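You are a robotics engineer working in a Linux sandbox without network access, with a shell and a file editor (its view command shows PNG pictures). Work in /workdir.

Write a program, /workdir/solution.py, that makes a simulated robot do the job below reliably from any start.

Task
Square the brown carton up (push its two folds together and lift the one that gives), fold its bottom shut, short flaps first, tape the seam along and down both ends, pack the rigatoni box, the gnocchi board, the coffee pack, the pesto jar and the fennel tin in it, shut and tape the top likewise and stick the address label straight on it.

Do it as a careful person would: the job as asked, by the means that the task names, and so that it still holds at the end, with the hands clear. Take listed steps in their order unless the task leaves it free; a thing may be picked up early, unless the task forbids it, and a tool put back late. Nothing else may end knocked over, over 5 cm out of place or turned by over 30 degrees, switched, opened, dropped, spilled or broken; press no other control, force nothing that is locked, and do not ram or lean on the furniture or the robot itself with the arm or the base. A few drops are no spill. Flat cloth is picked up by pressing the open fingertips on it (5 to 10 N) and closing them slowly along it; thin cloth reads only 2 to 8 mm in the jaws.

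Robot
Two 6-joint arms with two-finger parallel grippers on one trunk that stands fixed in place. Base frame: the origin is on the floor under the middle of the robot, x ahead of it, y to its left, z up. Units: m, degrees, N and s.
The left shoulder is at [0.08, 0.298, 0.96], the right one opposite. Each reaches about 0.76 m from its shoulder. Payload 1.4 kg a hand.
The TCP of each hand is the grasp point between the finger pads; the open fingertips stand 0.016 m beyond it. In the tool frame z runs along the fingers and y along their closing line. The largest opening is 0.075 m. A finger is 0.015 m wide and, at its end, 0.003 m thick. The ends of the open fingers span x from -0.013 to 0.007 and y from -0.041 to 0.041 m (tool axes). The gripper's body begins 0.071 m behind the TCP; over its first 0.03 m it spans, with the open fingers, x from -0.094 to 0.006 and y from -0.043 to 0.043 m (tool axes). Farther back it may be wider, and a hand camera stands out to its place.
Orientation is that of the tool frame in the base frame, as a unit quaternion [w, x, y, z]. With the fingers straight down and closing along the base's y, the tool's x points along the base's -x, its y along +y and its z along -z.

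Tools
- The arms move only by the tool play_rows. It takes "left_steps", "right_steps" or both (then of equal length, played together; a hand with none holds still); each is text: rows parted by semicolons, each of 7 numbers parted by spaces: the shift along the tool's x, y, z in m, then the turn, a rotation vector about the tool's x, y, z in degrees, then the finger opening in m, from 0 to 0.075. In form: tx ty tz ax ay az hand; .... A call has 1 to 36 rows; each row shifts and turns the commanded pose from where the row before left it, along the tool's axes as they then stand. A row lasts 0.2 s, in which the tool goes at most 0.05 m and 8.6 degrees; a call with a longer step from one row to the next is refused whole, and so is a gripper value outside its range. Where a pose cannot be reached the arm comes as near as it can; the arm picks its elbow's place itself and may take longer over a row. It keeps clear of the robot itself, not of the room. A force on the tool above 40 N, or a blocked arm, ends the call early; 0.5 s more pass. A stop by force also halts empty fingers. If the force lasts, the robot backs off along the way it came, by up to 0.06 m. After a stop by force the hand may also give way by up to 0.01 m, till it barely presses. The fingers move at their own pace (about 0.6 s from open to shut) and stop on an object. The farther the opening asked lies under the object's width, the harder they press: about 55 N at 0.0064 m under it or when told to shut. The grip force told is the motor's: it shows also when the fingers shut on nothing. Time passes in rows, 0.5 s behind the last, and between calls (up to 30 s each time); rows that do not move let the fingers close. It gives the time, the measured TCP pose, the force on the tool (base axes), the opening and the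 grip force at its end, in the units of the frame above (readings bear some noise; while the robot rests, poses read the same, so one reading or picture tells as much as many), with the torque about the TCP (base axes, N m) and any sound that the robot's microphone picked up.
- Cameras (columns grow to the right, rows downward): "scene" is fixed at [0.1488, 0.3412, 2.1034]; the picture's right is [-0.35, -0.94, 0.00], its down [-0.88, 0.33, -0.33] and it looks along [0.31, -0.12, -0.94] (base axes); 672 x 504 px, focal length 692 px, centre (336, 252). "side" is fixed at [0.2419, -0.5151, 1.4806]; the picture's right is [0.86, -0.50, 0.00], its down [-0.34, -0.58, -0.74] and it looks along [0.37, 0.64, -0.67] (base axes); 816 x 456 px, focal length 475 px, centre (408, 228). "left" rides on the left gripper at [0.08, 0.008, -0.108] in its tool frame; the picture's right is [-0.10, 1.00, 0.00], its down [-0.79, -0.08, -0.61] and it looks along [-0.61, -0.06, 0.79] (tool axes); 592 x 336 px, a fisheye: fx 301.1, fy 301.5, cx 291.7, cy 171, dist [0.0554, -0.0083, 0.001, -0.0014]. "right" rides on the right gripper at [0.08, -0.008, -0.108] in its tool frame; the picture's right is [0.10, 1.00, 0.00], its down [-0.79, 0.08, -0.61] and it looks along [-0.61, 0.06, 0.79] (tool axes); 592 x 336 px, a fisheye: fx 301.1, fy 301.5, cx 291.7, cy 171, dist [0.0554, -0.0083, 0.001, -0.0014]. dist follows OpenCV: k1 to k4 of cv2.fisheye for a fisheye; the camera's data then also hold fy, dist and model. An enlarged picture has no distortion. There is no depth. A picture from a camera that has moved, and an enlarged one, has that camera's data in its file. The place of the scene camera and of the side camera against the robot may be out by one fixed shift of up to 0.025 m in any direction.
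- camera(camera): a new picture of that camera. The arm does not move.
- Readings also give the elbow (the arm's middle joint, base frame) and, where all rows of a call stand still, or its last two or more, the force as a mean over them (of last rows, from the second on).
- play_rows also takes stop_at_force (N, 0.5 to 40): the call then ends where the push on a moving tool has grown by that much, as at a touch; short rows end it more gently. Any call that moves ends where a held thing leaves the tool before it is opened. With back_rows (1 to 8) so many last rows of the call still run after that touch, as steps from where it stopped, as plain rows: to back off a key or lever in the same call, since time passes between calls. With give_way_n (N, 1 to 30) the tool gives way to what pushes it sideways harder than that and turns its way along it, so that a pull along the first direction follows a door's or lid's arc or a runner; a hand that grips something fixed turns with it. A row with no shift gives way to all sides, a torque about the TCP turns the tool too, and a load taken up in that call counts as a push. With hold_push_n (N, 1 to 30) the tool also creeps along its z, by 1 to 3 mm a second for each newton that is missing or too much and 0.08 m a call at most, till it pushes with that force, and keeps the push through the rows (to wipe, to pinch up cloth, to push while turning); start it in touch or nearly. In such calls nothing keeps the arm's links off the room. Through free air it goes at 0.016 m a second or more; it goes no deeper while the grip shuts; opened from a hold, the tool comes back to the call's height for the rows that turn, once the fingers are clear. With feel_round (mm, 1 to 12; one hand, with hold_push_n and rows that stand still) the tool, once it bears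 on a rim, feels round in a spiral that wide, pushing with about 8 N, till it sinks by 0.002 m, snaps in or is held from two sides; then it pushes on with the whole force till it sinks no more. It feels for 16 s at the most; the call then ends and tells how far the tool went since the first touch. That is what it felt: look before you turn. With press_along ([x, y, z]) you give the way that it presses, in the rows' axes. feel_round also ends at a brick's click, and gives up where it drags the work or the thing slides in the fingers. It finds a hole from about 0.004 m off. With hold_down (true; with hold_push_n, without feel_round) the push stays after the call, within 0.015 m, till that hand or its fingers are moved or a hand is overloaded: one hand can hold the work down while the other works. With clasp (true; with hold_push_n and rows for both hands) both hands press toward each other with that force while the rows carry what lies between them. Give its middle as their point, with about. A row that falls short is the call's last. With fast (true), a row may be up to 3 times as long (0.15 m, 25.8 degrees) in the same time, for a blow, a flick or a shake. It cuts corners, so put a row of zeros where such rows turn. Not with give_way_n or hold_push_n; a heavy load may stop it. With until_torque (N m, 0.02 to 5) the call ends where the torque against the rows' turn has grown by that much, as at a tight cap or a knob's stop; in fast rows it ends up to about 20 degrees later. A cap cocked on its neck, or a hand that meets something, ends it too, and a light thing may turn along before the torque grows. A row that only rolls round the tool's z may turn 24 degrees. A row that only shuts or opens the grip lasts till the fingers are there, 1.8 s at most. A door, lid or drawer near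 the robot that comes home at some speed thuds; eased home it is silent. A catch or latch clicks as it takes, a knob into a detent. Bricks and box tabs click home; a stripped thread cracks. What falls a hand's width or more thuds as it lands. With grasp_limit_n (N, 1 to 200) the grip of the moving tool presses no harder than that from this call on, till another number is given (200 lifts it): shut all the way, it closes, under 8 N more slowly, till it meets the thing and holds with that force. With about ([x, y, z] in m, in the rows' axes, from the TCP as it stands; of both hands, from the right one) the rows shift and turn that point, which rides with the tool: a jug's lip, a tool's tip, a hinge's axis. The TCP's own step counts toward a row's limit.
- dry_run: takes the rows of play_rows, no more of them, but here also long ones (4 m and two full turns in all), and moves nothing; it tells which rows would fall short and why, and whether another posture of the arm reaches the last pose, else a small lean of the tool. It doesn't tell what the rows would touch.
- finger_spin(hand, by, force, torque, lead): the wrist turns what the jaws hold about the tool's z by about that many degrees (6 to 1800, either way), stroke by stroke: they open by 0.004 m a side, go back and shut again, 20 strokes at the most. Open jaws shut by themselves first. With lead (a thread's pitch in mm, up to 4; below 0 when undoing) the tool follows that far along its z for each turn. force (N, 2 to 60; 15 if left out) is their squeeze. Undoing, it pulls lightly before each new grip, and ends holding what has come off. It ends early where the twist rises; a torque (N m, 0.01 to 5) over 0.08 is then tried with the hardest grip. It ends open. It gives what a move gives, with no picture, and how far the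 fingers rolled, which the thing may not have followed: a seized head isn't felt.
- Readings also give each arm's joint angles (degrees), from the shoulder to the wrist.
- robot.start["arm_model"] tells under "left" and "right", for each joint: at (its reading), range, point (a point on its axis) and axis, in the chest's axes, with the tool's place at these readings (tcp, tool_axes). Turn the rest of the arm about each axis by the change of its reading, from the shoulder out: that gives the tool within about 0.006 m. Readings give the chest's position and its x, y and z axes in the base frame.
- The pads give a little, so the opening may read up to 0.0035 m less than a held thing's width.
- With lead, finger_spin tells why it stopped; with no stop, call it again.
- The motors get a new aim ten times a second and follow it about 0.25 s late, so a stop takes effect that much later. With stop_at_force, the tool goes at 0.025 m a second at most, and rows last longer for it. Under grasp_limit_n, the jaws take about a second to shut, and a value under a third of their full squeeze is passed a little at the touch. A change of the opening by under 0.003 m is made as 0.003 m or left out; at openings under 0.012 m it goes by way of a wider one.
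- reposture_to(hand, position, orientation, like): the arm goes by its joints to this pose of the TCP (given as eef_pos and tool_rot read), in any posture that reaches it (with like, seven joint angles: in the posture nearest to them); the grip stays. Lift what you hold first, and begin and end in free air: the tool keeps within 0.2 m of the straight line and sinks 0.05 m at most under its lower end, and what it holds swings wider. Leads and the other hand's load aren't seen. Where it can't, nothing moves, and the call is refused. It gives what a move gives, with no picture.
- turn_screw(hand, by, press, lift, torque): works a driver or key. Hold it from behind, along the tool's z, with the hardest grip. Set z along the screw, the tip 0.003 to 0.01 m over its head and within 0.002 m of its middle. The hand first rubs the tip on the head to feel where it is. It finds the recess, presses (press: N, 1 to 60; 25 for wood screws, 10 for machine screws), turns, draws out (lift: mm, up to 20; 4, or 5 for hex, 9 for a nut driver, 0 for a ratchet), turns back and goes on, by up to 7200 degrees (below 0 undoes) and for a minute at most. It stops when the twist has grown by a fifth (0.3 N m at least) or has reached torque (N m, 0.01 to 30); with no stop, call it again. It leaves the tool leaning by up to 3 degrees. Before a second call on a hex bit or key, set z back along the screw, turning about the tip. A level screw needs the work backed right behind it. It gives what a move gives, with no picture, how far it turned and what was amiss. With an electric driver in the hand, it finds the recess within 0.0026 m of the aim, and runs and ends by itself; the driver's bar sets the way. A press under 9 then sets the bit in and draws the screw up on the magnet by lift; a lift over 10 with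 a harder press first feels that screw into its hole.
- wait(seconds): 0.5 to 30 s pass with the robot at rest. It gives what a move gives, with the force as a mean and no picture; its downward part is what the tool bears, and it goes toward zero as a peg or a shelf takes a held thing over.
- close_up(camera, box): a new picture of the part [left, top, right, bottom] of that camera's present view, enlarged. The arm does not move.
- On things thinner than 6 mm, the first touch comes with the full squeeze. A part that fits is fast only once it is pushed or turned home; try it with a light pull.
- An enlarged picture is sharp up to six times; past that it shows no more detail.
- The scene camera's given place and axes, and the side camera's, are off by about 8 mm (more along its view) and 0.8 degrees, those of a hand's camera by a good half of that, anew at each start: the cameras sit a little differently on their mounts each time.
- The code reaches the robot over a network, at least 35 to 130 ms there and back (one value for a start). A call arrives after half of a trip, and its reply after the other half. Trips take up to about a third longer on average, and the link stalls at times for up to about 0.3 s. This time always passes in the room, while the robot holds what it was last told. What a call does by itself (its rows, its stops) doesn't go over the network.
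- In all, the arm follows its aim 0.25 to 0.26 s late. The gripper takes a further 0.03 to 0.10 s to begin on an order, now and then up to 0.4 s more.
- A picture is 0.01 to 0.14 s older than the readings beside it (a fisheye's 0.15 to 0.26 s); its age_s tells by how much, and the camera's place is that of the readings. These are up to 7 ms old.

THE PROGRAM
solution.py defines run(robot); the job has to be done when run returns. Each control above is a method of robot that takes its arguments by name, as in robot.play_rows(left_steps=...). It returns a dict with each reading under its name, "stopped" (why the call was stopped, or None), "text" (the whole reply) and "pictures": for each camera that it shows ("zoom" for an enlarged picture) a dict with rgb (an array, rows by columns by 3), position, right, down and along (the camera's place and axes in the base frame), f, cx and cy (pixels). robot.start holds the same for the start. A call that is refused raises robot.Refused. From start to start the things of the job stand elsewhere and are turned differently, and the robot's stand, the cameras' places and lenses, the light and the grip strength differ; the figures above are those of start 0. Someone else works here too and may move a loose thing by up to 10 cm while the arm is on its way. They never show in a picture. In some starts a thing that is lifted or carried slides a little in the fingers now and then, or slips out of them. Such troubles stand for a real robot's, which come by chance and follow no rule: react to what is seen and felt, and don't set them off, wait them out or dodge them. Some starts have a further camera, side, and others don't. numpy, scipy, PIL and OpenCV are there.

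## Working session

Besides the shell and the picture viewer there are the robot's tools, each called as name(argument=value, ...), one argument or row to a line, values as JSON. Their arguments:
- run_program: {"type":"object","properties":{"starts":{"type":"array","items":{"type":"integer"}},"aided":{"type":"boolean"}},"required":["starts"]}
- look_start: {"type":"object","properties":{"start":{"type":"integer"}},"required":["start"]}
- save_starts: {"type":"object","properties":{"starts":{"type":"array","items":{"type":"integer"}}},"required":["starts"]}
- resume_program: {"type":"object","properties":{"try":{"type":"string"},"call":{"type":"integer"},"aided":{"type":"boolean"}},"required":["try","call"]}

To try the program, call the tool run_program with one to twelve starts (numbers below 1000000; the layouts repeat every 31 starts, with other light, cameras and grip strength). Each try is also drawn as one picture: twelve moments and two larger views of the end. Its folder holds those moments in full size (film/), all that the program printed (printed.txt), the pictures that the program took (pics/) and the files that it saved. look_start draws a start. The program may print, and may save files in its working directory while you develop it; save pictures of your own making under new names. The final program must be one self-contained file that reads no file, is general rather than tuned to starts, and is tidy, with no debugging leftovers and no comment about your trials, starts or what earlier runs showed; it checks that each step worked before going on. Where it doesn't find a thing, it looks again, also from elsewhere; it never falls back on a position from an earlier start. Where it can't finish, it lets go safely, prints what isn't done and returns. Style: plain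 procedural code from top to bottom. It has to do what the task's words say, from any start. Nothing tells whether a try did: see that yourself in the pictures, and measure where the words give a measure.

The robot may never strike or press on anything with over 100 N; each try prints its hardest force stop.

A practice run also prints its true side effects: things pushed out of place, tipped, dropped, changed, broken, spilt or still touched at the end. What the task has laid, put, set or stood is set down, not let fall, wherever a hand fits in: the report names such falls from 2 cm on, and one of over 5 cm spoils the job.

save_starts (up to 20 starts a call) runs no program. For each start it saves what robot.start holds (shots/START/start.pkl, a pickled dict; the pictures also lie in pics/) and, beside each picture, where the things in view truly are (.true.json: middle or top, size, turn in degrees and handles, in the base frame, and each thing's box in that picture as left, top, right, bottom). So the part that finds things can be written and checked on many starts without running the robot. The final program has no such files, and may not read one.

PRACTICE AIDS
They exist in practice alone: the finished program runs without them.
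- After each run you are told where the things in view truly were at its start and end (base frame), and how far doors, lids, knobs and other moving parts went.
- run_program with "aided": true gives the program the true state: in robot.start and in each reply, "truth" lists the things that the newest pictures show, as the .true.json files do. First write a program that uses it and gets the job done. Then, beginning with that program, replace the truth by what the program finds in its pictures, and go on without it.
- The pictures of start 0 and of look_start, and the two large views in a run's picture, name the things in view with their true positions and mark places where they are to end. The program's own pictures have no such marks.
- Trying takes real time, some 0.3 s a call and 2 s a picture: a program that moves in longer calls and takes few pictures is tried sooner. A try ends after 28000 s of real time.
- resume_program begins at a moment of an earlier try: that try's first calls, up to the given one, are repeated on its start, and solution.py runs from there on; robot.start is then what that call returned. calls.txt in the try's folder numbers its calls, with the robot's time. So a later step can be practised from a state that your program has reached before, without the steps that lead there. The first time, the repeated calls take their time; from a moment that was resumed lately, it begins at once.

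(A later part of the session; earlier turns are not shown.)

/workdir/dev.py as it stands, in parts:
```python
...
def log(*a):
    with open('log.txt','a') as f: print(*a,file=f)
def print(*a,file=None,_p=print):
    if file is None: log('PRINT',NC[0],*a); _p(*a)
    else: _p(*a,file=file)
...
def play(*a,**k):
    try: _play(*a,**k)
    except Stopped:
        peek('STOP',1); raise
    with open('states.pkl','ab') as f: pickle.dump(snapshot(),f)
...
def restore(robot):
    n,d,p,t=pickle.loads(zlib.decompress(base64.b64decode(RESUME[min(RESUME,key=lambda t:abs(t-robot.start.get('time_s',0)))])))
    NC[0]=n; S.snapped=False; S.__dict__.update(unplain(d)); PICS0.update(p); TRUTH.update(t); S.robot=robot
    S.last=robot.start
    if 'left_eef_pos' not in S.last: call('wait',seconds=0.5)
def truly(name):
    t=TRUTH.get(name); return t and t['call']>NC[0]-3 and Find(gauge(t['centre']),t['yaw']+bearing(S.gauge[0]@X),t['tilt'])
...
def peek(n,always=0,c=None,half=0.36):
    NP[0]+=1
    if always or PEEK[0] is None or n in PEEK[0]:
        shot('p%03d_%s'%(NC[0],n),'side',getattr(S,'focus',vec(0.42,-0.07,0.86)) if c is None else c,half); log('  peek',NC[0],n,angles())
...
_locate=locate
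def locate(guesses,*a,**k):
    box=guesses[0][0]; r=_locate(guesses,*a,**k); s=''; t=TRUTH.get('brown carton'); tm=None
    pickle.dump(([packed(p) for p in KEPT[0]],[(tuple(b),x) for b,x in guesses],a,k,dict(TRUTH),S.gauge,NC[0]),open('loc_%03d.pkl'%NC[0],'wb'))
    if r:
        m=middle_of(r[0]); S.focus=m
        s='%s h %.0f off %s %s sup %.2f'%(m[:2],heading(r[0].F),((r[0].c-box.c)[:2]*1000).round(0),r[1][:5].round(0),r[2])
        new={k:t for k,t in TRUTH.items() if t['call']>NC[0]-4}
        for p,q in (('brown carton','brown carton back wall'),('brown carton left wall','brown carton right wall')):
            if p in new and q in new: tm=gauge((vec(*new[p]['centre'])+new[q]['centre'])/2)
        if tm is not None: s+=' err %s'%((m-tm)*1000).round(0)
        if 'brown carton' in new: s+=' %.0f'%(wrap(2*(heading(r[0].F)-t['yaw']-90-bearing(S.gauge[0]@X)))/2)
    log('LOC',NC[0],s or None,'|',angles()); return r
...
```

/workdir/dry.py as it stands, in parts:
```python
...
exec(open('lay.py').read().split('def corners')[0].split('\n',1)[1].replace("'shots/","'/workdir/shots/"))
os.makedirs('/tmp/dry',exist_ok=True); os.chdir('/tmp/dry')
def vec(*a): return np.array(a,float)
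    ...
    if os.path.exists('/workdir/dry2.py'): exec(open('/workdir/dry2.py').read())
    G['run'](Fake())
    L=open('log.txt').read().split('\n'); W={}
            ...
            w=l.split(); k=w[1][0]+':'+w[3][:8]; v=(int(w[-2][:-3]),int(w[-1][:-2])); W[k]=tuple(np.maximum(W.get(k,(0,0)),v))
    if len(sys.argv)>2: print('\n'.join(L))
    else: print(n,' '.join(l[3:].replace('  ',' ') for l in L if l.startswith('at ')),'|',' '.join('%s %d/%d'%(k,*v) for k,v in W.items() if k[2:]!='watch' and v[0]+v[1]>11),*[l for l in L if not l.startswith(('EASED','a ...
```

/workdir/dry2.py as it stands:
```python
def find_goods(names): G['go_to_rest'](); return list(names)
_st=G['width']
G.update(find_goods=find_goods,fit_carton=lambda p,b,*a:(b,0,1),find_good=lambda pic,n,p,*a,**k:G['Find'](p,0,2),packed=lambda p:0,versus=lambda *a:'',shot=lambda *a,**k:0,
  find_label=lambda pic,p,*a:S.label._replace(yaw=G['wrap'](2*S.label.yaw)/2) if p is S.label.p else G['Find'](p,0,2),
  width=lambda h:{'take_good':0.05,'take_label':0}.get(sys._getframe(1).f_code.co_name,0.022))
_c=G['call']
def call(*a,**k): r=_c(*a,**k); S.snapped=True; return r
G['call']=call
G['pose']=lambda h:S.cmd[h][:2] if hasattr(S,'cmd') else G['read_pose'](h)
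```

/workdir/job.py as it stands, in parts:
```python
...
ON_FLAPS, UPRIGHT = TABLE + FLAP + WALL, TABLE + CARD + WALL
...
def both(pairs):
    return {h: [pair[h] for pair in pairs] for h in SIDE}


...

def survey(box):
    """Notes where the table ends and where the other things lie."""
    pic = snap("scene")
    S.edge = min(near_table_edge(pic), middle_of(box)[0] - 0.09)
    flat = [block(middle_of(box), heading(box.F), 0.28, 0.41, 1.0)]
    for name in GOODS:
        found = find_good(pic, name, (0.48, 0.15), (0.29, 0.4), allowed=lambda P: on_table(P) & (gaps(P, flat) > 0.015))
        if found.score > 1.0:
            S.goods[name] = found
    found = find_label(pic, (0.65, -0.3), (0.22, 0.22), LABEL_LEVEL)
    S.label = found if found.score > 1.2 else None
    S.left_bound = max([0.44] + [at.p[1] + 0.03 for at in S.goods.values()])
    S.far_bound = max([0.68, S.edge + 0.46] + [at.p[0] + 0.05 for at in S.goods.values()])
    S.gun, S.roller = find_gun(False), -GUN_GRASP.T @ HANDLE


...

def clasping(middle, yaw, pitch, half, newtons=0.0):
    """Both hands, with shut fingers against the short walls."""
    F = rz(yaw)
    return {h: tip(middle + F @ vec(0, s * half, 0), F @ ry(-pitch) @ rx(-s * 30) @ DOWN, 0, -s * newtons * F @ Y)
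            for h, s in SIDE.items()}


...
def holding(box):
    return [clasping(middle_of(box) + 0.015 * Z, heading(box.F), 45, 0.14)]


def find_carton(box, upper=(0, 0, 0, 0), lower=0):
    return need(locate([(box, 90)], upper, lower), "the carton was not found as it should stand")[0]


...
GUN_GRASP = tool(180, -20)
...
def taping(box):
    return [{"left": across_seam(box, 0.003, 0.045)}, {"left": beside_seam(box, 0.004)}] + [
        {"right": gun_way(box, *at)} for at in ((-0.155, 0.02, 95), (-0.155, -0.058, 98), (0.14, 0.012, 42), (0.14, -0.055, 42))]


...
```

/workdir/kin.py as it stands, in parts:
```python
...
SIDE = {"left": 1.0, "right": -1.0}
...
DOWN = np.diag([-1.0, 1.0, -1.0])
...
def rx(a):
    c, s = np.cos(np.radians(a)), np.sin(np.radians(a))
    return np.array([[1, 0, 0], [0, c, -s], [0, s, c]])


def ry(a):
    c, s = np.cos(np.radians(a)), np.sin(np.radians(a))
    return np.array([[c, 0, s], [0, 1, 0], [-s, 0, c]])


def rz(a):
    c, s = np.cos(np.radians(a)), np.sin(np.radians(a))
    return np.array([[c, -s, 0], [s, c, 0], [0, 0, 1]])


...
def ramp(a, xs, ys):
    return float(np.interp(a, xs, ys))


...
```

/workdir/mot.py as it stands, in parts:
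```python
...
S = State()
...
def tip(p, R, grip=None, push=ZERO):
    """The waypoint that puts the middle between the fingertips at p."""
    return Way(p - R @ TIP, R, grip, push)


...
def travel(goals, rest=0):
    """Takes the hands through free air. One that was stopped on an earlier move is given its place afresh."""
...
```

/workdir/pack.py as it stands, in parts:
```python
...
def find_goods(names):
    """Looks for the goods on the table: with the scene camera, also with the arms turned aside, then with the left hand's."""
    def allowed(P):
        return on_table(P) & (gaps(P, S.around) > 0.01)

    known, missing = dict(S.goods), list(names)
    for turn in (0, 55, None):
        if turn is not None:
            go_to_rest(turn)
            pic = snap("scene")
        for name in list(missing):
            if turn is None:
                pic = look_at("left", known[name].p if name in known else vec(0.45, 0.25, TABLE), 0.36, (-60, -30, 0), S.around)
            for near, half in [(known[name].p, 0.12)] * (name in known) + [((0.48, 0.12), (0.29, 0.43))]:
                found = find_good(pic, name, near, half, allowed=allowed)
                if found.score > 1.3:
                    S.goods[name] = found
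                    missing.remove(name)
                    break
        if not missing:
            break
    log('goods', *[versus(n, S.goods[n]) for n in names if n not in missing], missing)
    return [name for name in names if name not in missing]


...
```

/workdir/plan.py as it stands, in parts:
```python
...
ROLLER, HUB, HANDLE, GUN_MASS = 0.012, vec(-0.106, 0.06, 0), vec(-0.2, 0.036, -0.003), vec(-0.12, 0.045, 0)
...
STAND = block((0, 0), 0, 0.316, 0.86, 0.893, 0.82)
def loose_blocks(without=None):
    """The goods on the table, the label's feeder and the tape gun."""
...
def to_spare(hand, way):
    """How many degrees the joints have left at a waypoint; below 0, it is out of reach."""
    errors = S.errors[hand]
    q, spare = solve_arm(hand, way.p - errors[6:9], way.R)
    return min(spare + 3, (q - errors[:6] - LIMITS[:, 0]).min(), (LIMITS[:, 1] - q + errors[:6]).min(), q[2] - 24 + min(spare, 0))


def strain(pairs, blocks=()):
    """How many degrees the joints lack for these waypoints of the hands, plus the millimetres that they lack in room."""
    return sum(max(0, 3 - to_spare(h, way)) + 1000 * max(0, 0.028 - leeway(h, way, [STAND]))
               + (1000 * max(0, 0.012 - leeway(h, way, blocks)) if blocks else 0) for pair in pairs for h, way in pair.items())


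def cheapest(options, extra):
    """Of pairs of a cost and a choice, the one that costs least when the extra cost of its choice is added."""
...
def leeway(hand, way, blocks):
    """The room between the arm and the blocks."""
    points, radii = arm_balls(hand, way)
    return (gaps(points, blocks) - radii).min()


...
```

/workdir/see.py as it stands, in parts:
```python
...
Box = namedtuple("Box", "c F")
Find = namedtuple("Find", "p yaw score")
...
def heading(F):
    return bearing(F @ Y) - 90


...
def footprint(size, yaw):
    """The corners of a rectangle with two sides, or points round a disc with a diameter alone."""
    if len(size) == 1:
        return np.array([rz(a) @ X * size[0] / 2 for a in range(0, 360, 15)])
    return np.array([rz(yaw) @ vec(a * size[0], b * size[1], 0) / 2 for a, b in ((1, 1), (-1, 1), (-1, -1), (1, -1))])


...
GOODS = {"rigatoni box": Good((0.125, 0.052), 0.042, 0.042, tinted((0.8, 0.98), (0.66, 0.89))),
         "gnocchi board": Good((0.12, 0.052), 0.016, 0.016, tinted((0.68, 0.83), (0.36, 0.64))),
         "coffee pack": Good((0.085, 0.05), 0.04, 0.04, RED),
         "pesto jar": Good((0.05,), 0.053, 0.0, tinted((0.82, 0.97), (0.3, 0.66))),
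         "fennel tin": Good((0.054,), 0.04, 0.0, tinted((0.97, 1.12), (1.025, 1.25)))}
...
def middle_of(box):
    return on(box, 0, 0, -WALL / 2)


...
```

View /workdir/v/m.png

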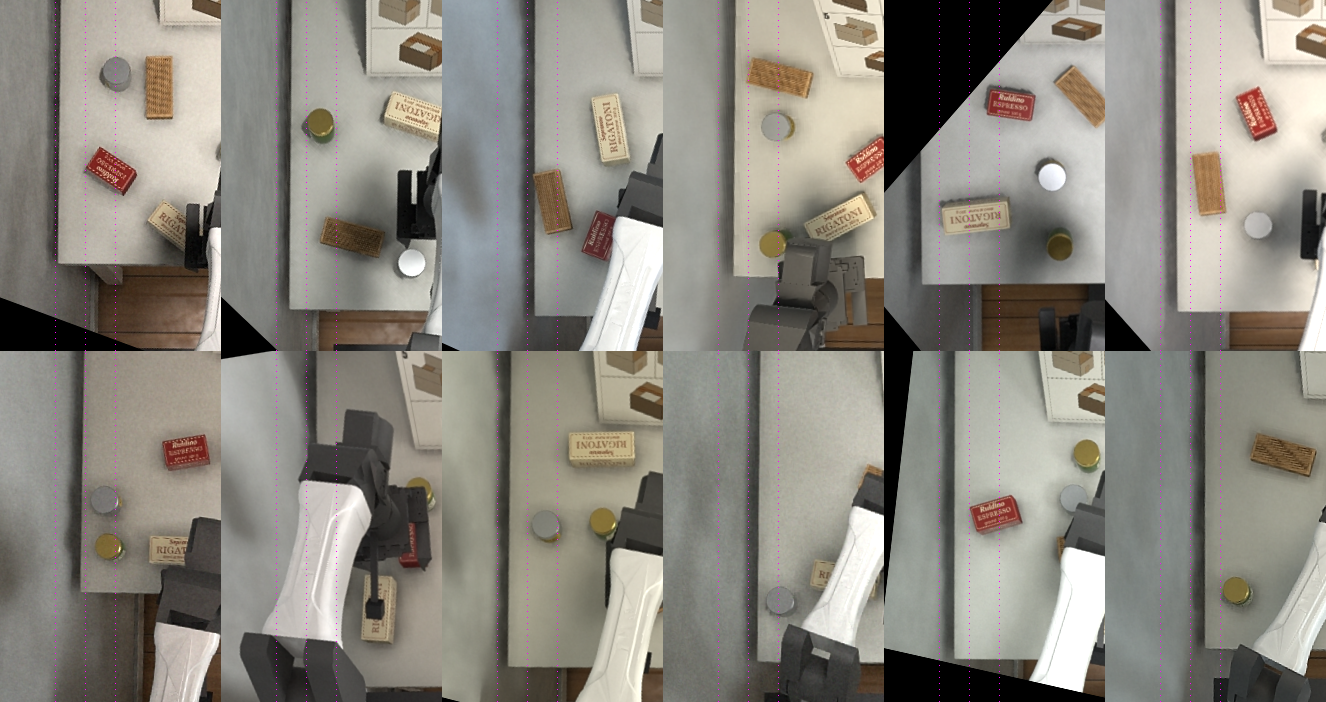

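```bash
cd /workdir; export OMP_NUM_THREADS=1 OPENBLAS_NUM_THREADS=1; python3 - <<'E'
s=open('job.py').read()
s=s.replace('''    S.left_bound = max([0.44] + [at.p[1] + 0.03 for at in S.goods.values()])
    S.far_bound = max([0.68, S.edge + 0.46] + [at.p[0] + 0.05 for at in S.goods.values()])
''','''    S.bounds = vec(max(0.68, S.edge + 0.46), 0.44)
    widen_bounds()
''').replace('def survey(box):','''def widen_bounds():
    """Where goods lie there is table, so the wall and whatever stands behind them are farther off."""
    for name, at in S.goods.items():
        S.bounds = np.maximum(S.bounds, (at.p + footprint(GOODS[name].size, at.yaw)).max(0)[:2] + 0.035)


def survey(box):''')
open('job.py','w').write(s)
s=open('plan.py').read()
s=s.replace('S.left_bound','S.bounds[1]').replace('S.far_bound','S.bounds[0]')
open('plan.py','w').write(s)
s=open('pack.py').read()
s=s.replace("    log('goods',","    widen_bounds()\n    log('goods',")
open('pack.py','w').write(s)
s=open('dry.py').read()
a=s.index('        S.left_bound'); b=s.index('    def locate')
s=s[:a]+"        S.bounds=vec(max(0.68,S.edge+0.46),0.44); G['widen_bounds']()\n"+s[b:]
s=s.replace("*[l for l in L if not l.startswith((","' '.join(l[5:] for l in L if l.startswith('plan') and int(l.split()[-1])>0),*[l for l in L if not l.startswith(('plan','END',")
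open('dry.py','w').write(s)
s=open('dev.py').read()
s=s.replace("    S.last=robot.start\n","    S.last=robot.start\n    if not hasattr(S,'bounds'): S.bounds=vec(S.far_bound,S.left_bound); widen_bounds()\n")
open('dev.py','w').write(s)
E
cat > t.py <<'E'
import pickle,json,glob
exec(''.join(open(f).read() for f in open('parts.txt').read().split()))
S.errors={h:np.zeros(15) for h in SIDE}; S.roller=-GUN_GRASP.T@HANDLE; S.goods={}; S.label=Find(vec(0.635,-0.3,0.815),0,2); S.gun=Find(vec(0.47,-0.455,0.79),10,2)
for z in (ON_FLAPS,UPRIGHT):
  for c in ((0.42,-0.12),(0.44,-0.12),(0.45,-0.07)):
    b=Box(vec(*c,z),rz(50)); print(c,[(round(to_spare(h,w)),round(1000*leeway(h,w,[STAND])),round(1000*leeway(h,w,loose_blocks()))) for p in taping(b)+holding(b) for h,w in p.items()])
E
python3 t.py
```

```text
(0.42, -0.12) [(63, 102, 305), (32, 243, 234), (24, 257, 286), (32, 261, 208), (37, 169, 457), (37, 102, 456), (18, 7, 345), (7, 215, 94)]
(0.44, -0.12) [(62, 117, 292), (31, 234, 224), (11, 244, 281), (32, 252, 201), (41, 170, 459), (41, 104, 446), (23, 24, 330), (-2, 196, 83)]
(0.45, -0.07) [(64, 125, 314), (28, 238, 259), (12, 245, 279), (37, 252, 199), (42, 171, 479), (42, 106, 471), (30, 33, 354), (4, 197, 94)]
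(0.42, -0.12) [(64, 65, 281), (32, 219, 204), (33, 266, 208), (32, 259, 134), (37, 86, 449), (32, 19, 424), (18, -1, 337), (23, 209, 30)]
(0.44, -0.12) [(67, 85, 267), (31, 219, 193), (34, 259, 201), (32, 251, 124), (41, 88, 438), (32, 24, 413), (23, 19, 321), (17, 197, 28)]
(0.45, -0.07) [(59, 95, 291), (28, 227, 231), (39, 258, 198), (37, 251, 120), (42, 90, 465), (42, 29, 445), (30, 29, 346), (23, 197, 30)]
```

```bash
cd /workdir; export OMP_NUM_THREADS=1 OPENBLAS_NUM_THREADS=1; python3 - <<'E'
s=open('job.py').read()
a=s.index('def clasping('); b=s.index('def find_carton(')
s=s[:a]+'''def clasping(middle, yaw, pitches, half, newtons=0.0):
    """Both hands, with shut fingers against the short walls. The pitch is one for both, or one for each."""
    F = rz(yaw)
    return {h: tip(middle + F @ vec(0, s * half, 0), F @ ry(-pitch) @ rx(-s * 30) @ DOWN, 0, -s * newtons * F @ Y)
            for (h, s), pitch in zip(SIDE.items(), np.broadcast_to(pitches, 2))}


def easy_pitches(places, half, liked=35):
    """The pitch for each hand that suits it best at all these places, which are a middle and a yaw each."""
    return [cheapest([(0.05 * abs(pitch - liked), pitch) for pitch in range(10, 61, 10)],
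                     lambda pitch: strain([{h: clasping(p, yaw, pitch, half)[h]} for p, yaw in places], loose_blocks()))[1] for h in SIDE]


def over_clasp(point, yaw):
    return clasping(point + 0.1 * Z, yaw, easy_pitches([(point + 0.1 * Z, yaw)], 0.17), 0.17)


def clasp(point, yaw, pitches, newtons):
    travel(over_clasp(point, yaw))
    play(both([clasping(point, yaw, pitches, 0.145)]))
    play(both([clasping(point, yaw, pitches, 0.124), clasping(point, yaw, pitches, 0.124, newtons)]), step=0.007, rest=2)


def unclasp(point, yaw, pitches):
    play(both([clasping(point, yaw, pitches, 0.124), clasping(point, yaw, pitches, 0.15)]), step=0.012)
    play(both([over_clasp(point, yaw)]))


def shift_carton(box, goal, packed=False):
    """Takes the carton between both hands to another place and turns it. Once it is packed, it slides there."""
    a, b = (middle_of(at) + 0.015 * Z for at in (box, goal))
    yaws, (newtons, lift) = (heading(box.F), heading(goal.F)), (11, 0) if packed else (7, 0.015)
    pitches = easy_pitches(list(zip((a, b), yaws)), 0.14)
    clasp(a, yaws[0], pitches, newtons)
    play(both([clasping(a + t * (b - a) + lift * Z, ramp(t, [0, 1], yaws), pitches, 0.124, newtons) for t in np.linspace(0, 1, 8)]),
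         step=0.012, swing=5)
    play(both([clasping(b - 0.002 * Z, yaws[1], pitches, 0.124, newtons)]), step=0.006, rest=1)
    peek('shifted')
    unclasp(b, yaws[1], pitches)


def holding(box):
    place = middle_of(box) + 0.015 * Z, heading(box.F)
    return [clasping(*place, easy_pitches([place], 0.14), 0.14)]


'''+s[b:]
open('job.py','w').write(s)
E
sed -i "s/    G\['run'\](Fake())/    G['run'](Fake())/" dry.py; sed -i 's#/tmp/dry#/tmp/dry%s#g; s#os.makedirs(\x27/tmp/dry%s\x27,exist_ok=True); os.chdir(\x27/tmp/dry%s\x27)#D="/tmp/dry%d"%os.getpid(); os.makedirs(D); os.chdir(D)#' dry.py; sed -i "s/if len(sys.argv)>2: print/if len(sys.argv)==3: print/" dry.py
(python3 dry.py f3.py $(seq 0 15) > /tmp/d0 2>&1 & sleep 3; python3 dry.py f3.py $(seq 16 30) > /tmp/d1 2>&1; wait); cat /tmp/d0 /tmp/d1 | cut -c1-260
```

```text
0 51,-2/0 51,-6/0 42,-4/0 42,-12/50 44,-8/0 44,-8/0 43,-17/0 42,-6/0 45,-11/50 48,-2/-48 | r:break_cr 16/0 r:unclasp 23/0 r:lay_tape 12/0 l:cut 12/0 r:clasp 23/0 r:take_goo 24/0 r:stow 24/0  slide 0.11 clear -0.004 
1 51,-20/2 51,-20/2 41,-11/0 42,-12/50 45,-11/0 45,-10/0 43,-17/0 42,-6/0 45,-12/50 48,-2/-48 | r:break_cr 15/0 r:swing_wa 22/0 r:lean_far 30/0 r:fold_lon 21/0 r:unclasp 23/0 r:lay_tape 12/0 l:cut 12/0 r:clasp 23/0 r:take_goo 24/0 r:stow 24/0  slide 0.07 clear
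2 47,-13/13 46,-8/13 42,-4/0 42,-12/50 44,-8/0 44,-8/0 43,-17/0 42,-6/0 45,-12/50 48,-2/-48 | r:break_cr 16/0 r:swing_wa 18/0 r:unclasp 23/0 l:cut 12/0 r:clasp 23/0 r:take_goo 25/0 r:stow 24/0  slide 0.03 clear 0.088 
3 48,-9/-10 48,-10/-10 42,-4/0 42,-12/50 44,-8/0 44,-8/0 43,-17/0 42,-6/0 45,-11/50 48,-2/-48 | l:swing_wa 12/0 r:unclasp 23/0 r:lay_tape 12/0 l:cut 12/0 r:clasp 23/0 r:take_goo 25/0 r:stow 24/0 l:take_goo 20/0 r:take_lab 18/0 r:stick_la 14/0  slide 0.08 clear
4 38,-2/-4 38,-4/-4 43,-5/0 42,-4/0 42,-12/50 44,-8/0 44,-8/0 43,-15/0 42,-6/0 45,-11/50 48,-2/-48 | r:unclasp 23/0 l:cut 12/0 r:clasp 23/0 l:hand_ove 21/0 l:go_to_re 21/0 r:take_goo 24/0 r:stow 23/0 cof 9 cof 15 cof 14 slide 0.1 clear 0.051 
5 42,-12/9 43,-13/9 42,-4/0 42,-12/50 44,-8/0 44,-8/0 43,-17/0 42,-6/0 45,-12/50 48,-2/-48 | r:unclasp 23/0 l:cut 12/0 r:clasp 23/0 r:take_goo 25/0 r:stow 24/0 l:take_goo 23/0 l:hand_ove 30/0 l:go_to_re 30/0  slide 0.09 clear 0.120 
6 44,-18/-24 44,-18/-24 45,-8/0 41,-9/0 42,-12/50 45,-9/0 44,-9/0 43,-17/0 42,-6/0 45,-12/50 48,-2/-48 | l:break_cr 16/0 l:swing_wa 20/0 r:lean_far 22/0 r:fold_lon 12/0 r:unclasp 23/0 r:lay_tape 13/0 l:cut 12/0 r:clasp 23/0 r:take_goo 24/0 r:stow 24/0  slide 0
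7 41,-20/-11 42,-13/-11 43,-5/0 42,-4/0 42,-12/50 44,-8/0 44,-8/0 43,-17/0 42,-6/0 45,-12/50 48,-2/-48 | r:unclasp 23/0 l:cut 12/0 r:clasp 23/0 r:take_goo 25/0 r:stow 24/0 cof 59 slide 0.0 clear 0.062 
8 41,-17/0 41,-18/0 42,-7/0 42,-12/50 44,-8/0 44,-8/0 43,-17/0 42,-6/0 45,-12/50 48,-2/-48 | r:lean_far 12/0 r:fold_lon 13/0 r:unclasp 23/0 l:cut 12/0 r:clasp 23/0 r:take_goo 25/0 r:stow 24/0 pes 8 slide 0.08 clear 0.080 
9 41,-12/0 41,-5/0 42,-4/0 42,-12/50 44,-8/0 44,-8/0 43,-17/0 42,-6/0 45,-12/50 48,-2/-48 | r:unclasp 23/0 l:cut 12/0 r:clasp 23/0 r:take_goo 25/0 r:stow 24/0  slide 0.0 clear 0.031 
10 49,-2/0 49,-5/0 42,-4/0 42,-12/50 44,-8/0 44,-8/0 43,-16/0 42,-6/0 45,-11/50 48,-2/-48 | r:unclasp 23/0 l:cut 12/0 r:clasp 23/0 r:take_goo 25/0 r:stow 24/0 r:look_at 13/0  slide 0.1 clear -0.030 
11 46,-2/0 46,-4/0 42,-4/0 42,-12/50 44,-8/0 44,-8/0 43,-16/0 42,-6/0 45,-11/50 48,-2/-48 | r:unclasp 23/0 l:cut 12/0 r:clasp 23/0 r:take_goo 25/0 r:stow 24/0  slide 0.09 clear -0.029 
12 43,-18/6 42,-10/6 42,-4/0 42,-12/50 44,-8/0 44,-8/0 43,-17/0 42,-6/0 45,-12/50 48,-2/-48 | r:unclasp 23/0 l:cut 12/0 r:clasp 23/0 r:take_goo 25/0 r:stow 24/0 pes 6 slide 0.0 clear 0.009 
13 49,-10/11 48,-8/11 42,-4/0 42,-12/50 44,-8/0 44,-8/0 43,-17/0 42,-6/0 45,-12/50 48,-2/-48 | r:break_cr 16/0 r:swing_wa 17/0 r:unclasp 23/0 l:cut 12/0 r:clasp 23/0 r:take_goo 25/0 r:stow 24/0 gno 1 slide 0.05 clear 0.072 
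14 48,-4/6 48,-4/6 46,-4/0 46,-6/50 46,-8/0 46,-8/0 46,-18/0 46,-6/0 46,-12/50 48,-2/-48 | r:fold_lon 13/0 r:unclasp 12/0 r:fetch_gu 14/0 r:lay_tape 15/0 l:lay_tape 30/0 l:cut 31/0 r:return_g 15/0 r:clasp 12/0 r:take_goo 23/0 r:stow 23/0 l:hand_ove 18/0 l:go_t
15 46,-15/-9 46,-16/-9 42,-4/0 42,-12/50 44,-8/0 44,-8/0 43,-17/0 42,-6/0 45,-12/50 48,-2/-48 | r:unclasp 23/0 l:cut 12/0 r:clasp 23/0 r:take_goo 25/0 r:stow 24/0  slide 0.08 clear 0.038 
16 19,-28/-43 25,-22/-43 48,9/0 42,9/0 45,6/50 44,9/0 48,9/0 33,-26/0 42,-6/0 45,-12/50 48,-2/-48 | l:swing_wa 15/0 r:swing_wa 42/0 r:clasp 22/0 l:lean_far 20/0 l:fold_lon 18/0 l:lay_tape 41/0 l:cut 48/0 r:take_goo 23/0 r:stow 22/0 l:take_goo 37/28 l:hand_ove 
17 46,-17/0 46,-14/0 42,-4/0 42,-12/50 44,-8/0 44,-8/0 43,-17/0 42,-6/0 45,-12/50 48,-2/-48 | r:unclasp 23/0 l:cut 12/0 r:clasp 23/0 r:take_goo 25/0 r:stow 24/0 cof 9 slide 0.04 clear 0.085 
18 36,-12/0 36,-17/0 43,-6/0 42,-6/0 42,-12/50 44,-8/0 44,-8/0 43,-17/0 42,-6/0 44,-10/50 48,-2/-48 | r:unclasp 23/0 l:cut 12/0 r:clasp 23/0 r:take_goo 25/0 r:stow 24/0  slide 0.12 clear 0.035 
19 39,-18/2 39,-12/2 42,-4/0 42,-12/50 44,-8/0 39,-10/0 42,-17/0 42,-6/0 44,-12/50 48,-2/-48 | r:unclasp 23/0 l:cut 12/0 r:clasp 23/0 r:take_goo 25/0 r:stow 24/0  slide 0.02 clear 0.088 
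20 40,-14/3 40,-14/3 42,-4/0 42,-12/50 44,-8/0 44,-8/0 43,-17/0 42,-6/0 45,-12/50 48,-2/-48 | r:unclasp 23/0 l:cut 12/0 r:clasp 23/0 r:stow 24/0 r:take_goo 25/0  slide 0.07 clear 0.138 
21 44,-13/3 44,-12/3 42,-4/0 42,-12/50 44,-8/0 44,-8/0 43,-17/0 42,-6/0 45,-12/50 48,-2/-48 | r:unclasp 23/0 l:cut 12/0 r:clasp 23/0 r:take_goo 25/0 r:stow 24/0  slide 0.07 clear 0.052 
22 44,-1/20 45,-4/20 42,-4/0 42,-12/50 44,-8/0 44,-8/0 43,-15/0 42,-6/0 45,-11/50 48,-2/-48 | r:break_cr 16/0 r:swing_wa 21/0 r:unclasp 23/0 l:cut 12/0 r:clasp 23/0 r:take_goo 24/0 r:stow 23/0 r:take_lab 16/0 r:stick_la 12/0  slide 0.11 clear -0.053 
23 42,-12/17 41,-9/17 43,-5/0 42,-4/0 42,-12/50 44,-8/0 44,-8/0 43,-17/0 42,-6/0 45,-12/50 48,-2/-48 | r:unclasp 23/0 l:cut 12/0 r:clasp 23/0 r:take_goo 25/0 r:stow 24/0  slide 0.05 clear 0.106 
24 33,-10/-5 33,-12/-5 42,-9/0 42,-4/0 41,-11/50 44,-6/0 42,-9/0 40,-16/0 42,-6/0 43,-7/50 48,-2/-48 | r:unclasp 20/0 r:clasp 20/0 r:take_goo 24/0 r:stow 24/0 l:hand_ove 19/0 l:go_to_re 19/0 gno 1 slide 0.1 clear 0.066 
25 49,-9/14 48,-4/14 42,-4/0 42,-12/50 44,-8/0 44,-8/0 43,-17/0 42,-6/0 45,-11/50 48,-2/-48 | r:break_cr 15/0 r:swing_wa 18/0 r:unclasp 23/0 l:cut 12/0 r:clasp 23/0 r:take_goo 24/0 r:stow 24/0  slide 0.03 clear 0.134 
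26 38,-21/16 37,-17/16 40,-6/0 38,-4/10 42,-12/50 45,-11/0 44,-11/0 43,-17/0 42,-6/0 45,-12/50 48,-2/-48 | r:lean_far 24/0 r:fold_lon 19/0 r:unclasp 23/0 l:cut 12/0 r:clasp 23/0 r:stow 24/0 r:take_goo 25/0  slide 0.04 clear 0.058 
27 45,-5/6 46,-6/6 42,-4/0 42,-12/50 44,-8/0 44,-8/0 43,-17/0 42,-6/0 45,-11/50 48,-2/-48 | r:unclasp 23/0 l:cut 12/0 r:clasp 23/0 r:take_goo 24/0 r:stow 24/0  slide 0.09 clear -0.043 
28 41,-4/28 42,-4/28 43,-5/0 42,-4/0 42,-12/50 44,-8/0 44,-8/0 43,-17/0 42,-6/0 45,-11/50 48,-2/-48 | r:break_cr 16/0 r:swing_wa 25/0 r:unclasp 23/0 l:cut 12/0 r:clasp 23/0 r:take_goo 25/0 r:stow 24/0  slide 0.08 clear 0.005 
29 40,-16/-1 40,-11/-1 42,-4/0 42,-12/50 44,-8/0 44,-8/0 43,-17/0 42,-6/0 45,-12/50 48,-2/-48 | r:unclasp 23/0 l:cut 12/0 r:clasp 23/0 r:take_goo 25/0 r:stow 24/0 l:take_goo 12/0  slide 0.02 clear 0.019 
30 46,-5/-36 42,-11/-36 43,-5/0 42,-4/0 40,-11/50 44,-8/0 44,-8/0 43,-17/0 42,-6/0 45,-2/50 48,-2/-48 | l:break_cr 26/0 l:swing_wa 33/0 r:take_goo 25/0 r:stow 24/0 l:lay_tape 12/0 l:cut 30/0  slide 0.15 clear -0.019 
```

```bash
cd /workdir && wc -l kin.py mot.py see.py plan.py job.py pack.py f3.py dev.py && cat f3.py && cat dev.py
```

```text
   99 kin.py
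  231 mot.py
  384 see.py
  139 plan.py
  528 job.py
  289 pack.py
   67 f3.py
  113 dev.py
 1850 total
SPRUNG=(52,52,88,88); SHUT=(90,90,90,90)
def cut(box,v):
    S.snapped=False; e=roller_along(box); log('cut',v)
    steps=[[(0.002,-0.052,52,-4),(0.005,-0.052,60,-4),(0.007,-0.052,68,-4),(0.007,-0.06,68,-4)],
           [(0,-0.06,42,-8),(0.02,-0.06,42,0),(0.04,-0.06,42,0),(0.06,-0.06,42,0)],
           [(0,-0.06,42,-8),(0.004,-0.06,56,0),(0.008,-0.064,62,0),(0.02,-0.07,66,0),(0.035,-0.08,70,0),(0.05,-0.09,70,0)],
           [(0,-0.06,42,-8),(0.02,-0.05,42,0),(0.03,-0.03,42,0),(0.04,0.0,42,0)]][v]+[(0.07,-0.05,42,0),(0.09,-0.04,42,0),(0.11,-0.03,42,0),(0.13,0.0,42,0),(0.14,0.04,42,0)]
    for k,(off,up,slope,f) in enumerate(steps):
        play({'right':[gun_way(box,e+off,up,slope,f)]},step=0.006,swing=4,rest=1)
        log(' c%d %s'%(k,((contact('right')-contact('right',S.cmd['right']))@box.F*1000).round(0)[1:]))
        shot('c%d_%d'%(NC[0],k),'scene',on(box,0,0.14,-0.03),0.13)
        if S.snapped: break
    need(S.snapped,'cut')
    play({'right':[gun_way(box,e+max(off,0.04),up+0.01,42),gun_way(box,e+0.05,0.05,50)]},step=0.015)
    play({"left": [beside_seam(box, 0.004), beside_seam(box, 0.05), raised(drawn_back(beside_seam(box, 0.05), 0.15),0.05)]})
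    play({'right':[gun_way(box,0.05,0.1,70)]})
def inspect(box,tag):
    watch(box); shot(tag+'_l','left'); shot(tag+'_r','right'); shot(tag+'_s','scene',box.c,0.18)
def shut(box,lower,packed,v):
    fold_flaps(box)
    S.box=box=find_carton(box,SPRUNG,lower); mark('fold%d'%packed)
    goal=free_spot(Box(vec(0.42,-0.12,box.c[2]),rz(50)),lambda b:taping(b)+holding(b),(0,4))
    S.box=box=bring_carton(box,goal,SPRUNG,lower,packed); mark('turn%d'%packed)
    S.around=[carton_block(box)]; S.gun=find_gun(True)
    fetch_gun(); mark('gun%d'%packed)
    hold_flaps(box); box=lay_tape(box); cut(box,v); return_gun()
    S.box=box=find_carton(box,SHUT,lower); inspect(box,'tape%d'%packed); mark('taped%d'%packed)
    return box
def flip(box):
    hold=(-0.03,-WALL/2-0.013); hold2=(0,-WALL/2+0.035)
    if strain(tipping(box,hold),loose_blocks())>4:
        box=bring_carton(box,free_spot(Box(vec(0.44,-0.08,ON_FLAPS),np.eye(3)),lambda b:tipping(b,hold)+holding(b)),SHUT)
    lie=free_spot(lying((0.44,-0.08),0),lambda b: tipping(b,hold2))
    tip_over(box,Box(on(lie,0,0,-WALL),lie.F@ry(180)),hold)
    lie=find_carton(lie,lower=90)
    goal=free_spot(Box(vec(0.43,-0.17,UPRIGHT),np.eye(3)),lambda b: packing(b)+[clasping(on(b,0,0,hold2[1]),heading(b.F),-5,0.14)])
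    tip_over(lie,goal,hold2)
    S.box=box=find_carton(goal,lower=90); mark('flipped'); return box
def first(robot):
    begin(robot)
    flat=study_carton(); survey(flat); log('survey',len(S.goods)); S.box=flat; mark('survey'); S.v=int(abs(S.first['left'][0][0])*1e4)%4
    base=base_of(flat,2); break_creases(base,30)
    box,shape,_=need(locate(lying_on(base,(20,35,2))),'creases'); S.box=box; S.angle=shape[0]; mark('crease')
    base=swing_walls(base_of(box,shape[0]),shape[0])
    box,shape,_=need(locate(lying_on(base,(88,65,45))),'swing'); S.box=box; mark('square')
    need(shape[0]>68,'skew'); hold=(0,-WALL/2+0.03)
    if strain(tipping(box,hold),loose_blocks())>4:
        box=bring_carton(box,free_spot(lying((0.43,-0.05),0),lambda b: tipping(b,hold)))
    goal=free_spot(Box(vec(0.42,-0.04,ON_FLAPS),np.eye(3)),folding,(0,-10,10))
    tip_over(box,goal,hold)
    S.box=box=find_carton(goal); mark('stand'); return box
def top(box):
    goal=free_spot(Box(vec(0.42,-0.06,UPRIGHT),np.eye(3)),folding,(0,-10,10))
    S.box=box=bring_carton(box,goal,lower=90,packed=True); mark('stand1')
    return shut(box,90,True,S.v)
def label(box):
    def extra(b): ways,clear=labelling(b); return ways
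    pic=look_at('right',S.label.p,0.25,(-30,0,30),[carton_block(box)]); S.label=find_label(pic,S.label.p,0.12,LABEL_LEVEL); log('label',versus('address label',S.label))
    goal=free_spot(Box(vec(0.48,-0.02,UPRIGHT),rz(-48)),extra,(0,-6,6)); log('clear %.3f'%labelling(goal)[1])
    S.box=box=bring_carton(box,goal,SHUT,90,True); mark('label')
    take_label(); stick_label(box); go_to_rest()
    at=label_place(box); f=find_label(snap('scene',at.p,0.15),at.p,0.04,at.p[2]); log('stuck',f.score,(f.p-at.p)*1000,f.yaw-at.yaw); inspect(box,'end')
def main(robot):
    PEEK[0]=('down','slot','hooked','pinch','label0','label1','label2','label3')
    box=first(robot); box=shut(box,0,False,S.v); box=flip(box)
    S.box=box=pack_goods(box); mark('packed')
    box=top(box); label(box)

import time, pickle, base64, zlib, traceback
from PIL import Image
np.set_printoptions(precision=3, suppress=True, linewidth=200)
NC=[0]; TRUTH={}; WARNED={}; PEEK=[()]; NP=[0]; PICS0={}
def log(*a):
    with open('log.txt','a') as f: print(*a,file=f)
def print(*a,file=None,_p=print):
    if file is None: log('PRINT',NC[0],*a); _p(*a)
    else: _p(*a,file=file)
_call=call
def call(tool,**args):
    t=time.time()
    r=_call(tool,**args); NC[0]+=1
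    with open('trace.txt','a') as f:
        s='%d %s t=%s real=%.1f '%(NC[0],tool,S.last['time_s'],time.time()-t)+str({k:v for k,v in args.items() if not k.endswith('_steps')})
        for h in SIDE:
            if h+'_steps' in args:
                p,R=pose(h); s+='\n    %s cmd %s err %s rot %s ff %s F %s w %.4f q %s'%(h[0],contact(h,S.cmd[h]).round(3),((contact(h)-contact(h,S.cmd[h]))*1000).round(0),turn_of(R@S.cmd[h][1].T).round(0),S.cmd[h].push.round(0),force(h).round(0),width(h),S.last[h+'_joint angles'])
        extra=[l for l in r['text'].split('\n') if l and not l.startswith(('left_','right_','chest','time_s','right joints allow','left joints allow','stops so far','head pan'))]
        if tool not in('camera','close_up') and (extra or r['stopped']):
            s+='\n    !! %s %s'%(r['stopped'],extra)
            if r['stopped'] or any(not e.startswith('heard: rip') for e in extra): log('!!',NC[0],(r['stopped'] or ' | '.join(extra))[:110])
        print(s,file=f)
    if 'truth' in r: TRUTH.update({t['name']:dict(t,call=NC[0]) for t in r['truth']})
    return r
def plain(v):
    if isinstance(v,tuple) and hasattr(v,'_fields'): return ('NT',type(v).__name__,tuple(v))
    if isinstance(v,dict): return {k:(np.zeros(x.shape[:2]+(0,),np.uint8) if k in('rgb','red') else plain(x)) for k,x in v.items()}
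    return v
def unplain(v):
    if isinstance(v,tuple) and len(v)==3 and isinstance(v[0],str) and v[0]=='NT': return globals()[v[1]](*v[2])
    if isinstance(v,dict): return {k:unplain(x) for k,x in v.items()}
    return v
def snapshot():
    if not PICS0: PICS0.update(plain(S.robot.start['pictures']))
    return NC[0],{k:plain(v) for k,v in S.__dict__.items() if k not in('robot','last')},PICS0,TRUTH
_play=play
def play(*a,**k):
    try: _play(*a,**k)
    except Stopped:
        peek('STOP',1); raise
    with open('states.pkl','ab') as f: pickle.dump(snapshot(),f)
def save(pic,name):
    Image.fromarray(np.ascontiguousarray(pic['rgb'])).save(name+'.png')
    pickle.dump({k:v for k,v in pic.items() if k!='rgb'},open(name+'.pkl','wb'))
def shot(name,cam,P=None,half=0.2):
    snapshot(); cam=cam if cam in PICS0 else 'scene'; full=PICS0[cam]
    if P is None or cam in SIDE: p=call('camera',camera=cam)['pictures'][cam]
    else:
        H,W=full['rgb'].shape[:2]; u,v=np.clip(project(full,P),20,(W-20,H-20)); r=half*full['f']/np.linalg.norm(P-full['position'])
        p=call('close_up',camera=cam,box=[int(max(0,u-r)),int(max(0,v-r*H/W)),int(min(W,u+r)),int(min(H,v+r*H/W))])['pictures']['zoom']
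    save(p,name); return p
def mark(name):
    pickle.dump(snapshot(),open('mark_%s.pkl'%name,'wb')); log('MARK',name,'call',NC[0],'t',S.last['time_s'])
def restore(robot):
    n,d,p,t=pickle.loads(zlib.decompress(base64.b64decode(RESUME[min(RESUME,key=lambda t:abs(t-robot.start.get('time_s',0)))])))
    NC[0]=n; S.snapped=False; S.__dict__.update(unplain(d)); PICS0.update(p); TRUTH.update(t); S.robot=robot
    S.last=robot.start
    if not hasattr(S,'bounds'): S.bounds=vec(S.far_bound,S.left_bound); widen_bounds()
    if 'left_eef_pos' not in S.last: call('wait',seconds=0.5)
def truly(name):
    t=TRUTH.get(name); return t and t['call']>NC[0]-3 and Find(gauge(t['centre']),t['yaw']+bearing(S.gauge[0]@X),t['tilt'])
def versus(name,at):
    t=truly(name); return '%s %.2f'%(name[:3],at.score)+(' e%s %.0f'%(((at.p-t.p)[:2]*1000).round(0),wrap(2*(at.yaw-t.yaw))/2) if t else '')
def angles():
    return ' '.join('%s=%.0f'%(''.join(w[0] for w in n.split()[2:]),t['now']) for n,t in sorted(TRUTH.items()) if 'now' in t and t['call']>NC[0]-4 and (abs(t['now'])>1.5) and not n.endswith(('left wall','back wall')))
_eased=eased
def eased(hand,p,R,spare=3.0):
    p1,R1=_eased(hand,p,R,spare); d=np.linalg.norm(turn_of(R1@R.T)); e=np.linalg.norm(p1+R1@S.point[hand]-p-R@S.point[hand])*1000
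    if d+e>8 and d+e>WARNED.get((hand,NC[0]),(0,))[0]: WARNED[hand,NC[0]]=(d+e,'%s %s %s %.0fdeg %.0fmm'%([f.name for f in traceback.extract_stack() if f.name not in('play','command','eased','travel','swing_path','guide','<genexpr>','<dictcomp>')][-1],p.round(2),solve_arm(hand,p,R)[0].round(0),d,e))
    return p1,R1
def peek(n,always=0,c=None,half=0.36):
    NP[0]+=1
    if always or PEEK[0] is None or n in PEEK[0]:
        shot('p%03d_%s'%(NC[0],n),'side',getattr(S,'focus',vec(0.42,-0.07,0.86)) if c is None else c,half); log('  peek',NC[0],n,angles())
def gauge(p):
    G,a,b=S.gauge; return b+G@(vec(*p)-a)
_study_carton=study_carton
def study_carton():
    snapshot(); TRUTH.update({t['name']:dict(t,call=0) for t in S.robot.start.get('truth',[])})
    box=_study_carton(); S.gauge=(np.eye(3),ZERO,ZERO)
    if 'brown carton' in TRUTH:
        c=TRUTH['brown carton']; F=rz(c['yaw']+90); S.gauge=(rz(heading(box.F))@F.T,vec(*c['centre'][:2],0)-0.085*F@Y,middle_of(box)*vec(1,1,0))
    log('cal',(S.gauge[2]-S.gauge[1])*1000,'%.1f'%bearing(S.gauge[0]@X),[S.errors[h][:6].round(1) for h in SIDE]); return box
_carton_pictures=carton_pictures; KEPT=[None]
def carton_pictures(box):
    KEPT[0]=_carton_pictures(box); return KEPT[0]
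def packed(pic): return dict({k:v for k,v in pic.items() if k not in('raw','red')},rgb=cv2.imencode('.png',np.clip(np.where(pic['rgb']>0,np.maximum(pic['rgb'],2),0),0,255).astype(np.uint8))[1])
_locate=locate
def locate(guesses,*a,**k):
    box=guesses[0][0]; r=_locate(guesses,*a,**k); s=''; t=TRUTH.get('brown carton'); tm=None
    pickle.dump(([packed(p) for p in KEPT[0]],[(tuple(b),x) for b,x in guesses],a,k,dict(TRUTH),S.gauge,NC[0]),open('loc_%03d.pkl'%NC[0],'wb'))
    if r:
        m=middle_of(r[0]); S.focus=m
        s='%s h %.0f off %s %s sup %.2f'%(m[:2],heading(r[0].F),((r[0].c-box.c)[:2]*1000).round(0),r[1][:5].round(0),r[2])
        new={k:t for k,t in TRUTH.items() if t['call']>NC[0]-4}
        for p,q in (('brown carton','brown carton back wall'),('brown carton left wall','brown carton right wall')):
            if p in new and q in new: tm=gauge((vec(*new[p]['centre'])+new[q]['centre'])/2)
        if tm is not None: s+=' err %s'%((m-tm)*1000).round(0)
        if 'brown carton' in new: s+=' %.0f'%(wrap(2*(heading(r[0].F)-t['yaw']-90-bearing(S.gauge[0]@X)))/2)
    log('LOC',NC[0],s or None,'|',angles()); return r
def report():
    W={}
    for k,v in WARNED.items(): W[k[0],v[1].split()[0]]=max(W.get((k[0],v[1].split()[0]),(0,)),(v[0],k[1],v[1]))
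    for k,v in W.items():
        if k[1]!='watch': log('EASED',k[0],*v[1:])
    WARNED.clear()
def run(robot):
    try: main(robot)
    except (Stopped,Unfinished) as e: log('FAIL',type(e).__name__,str(e)[:60],[f.name for f in traceback.extract_tb(e.__traceback__)][2:5])
    except Exception: log(traceback.format_exc()[-700:])
    report(); log('END',NC[0],S.last['time_s'])
```

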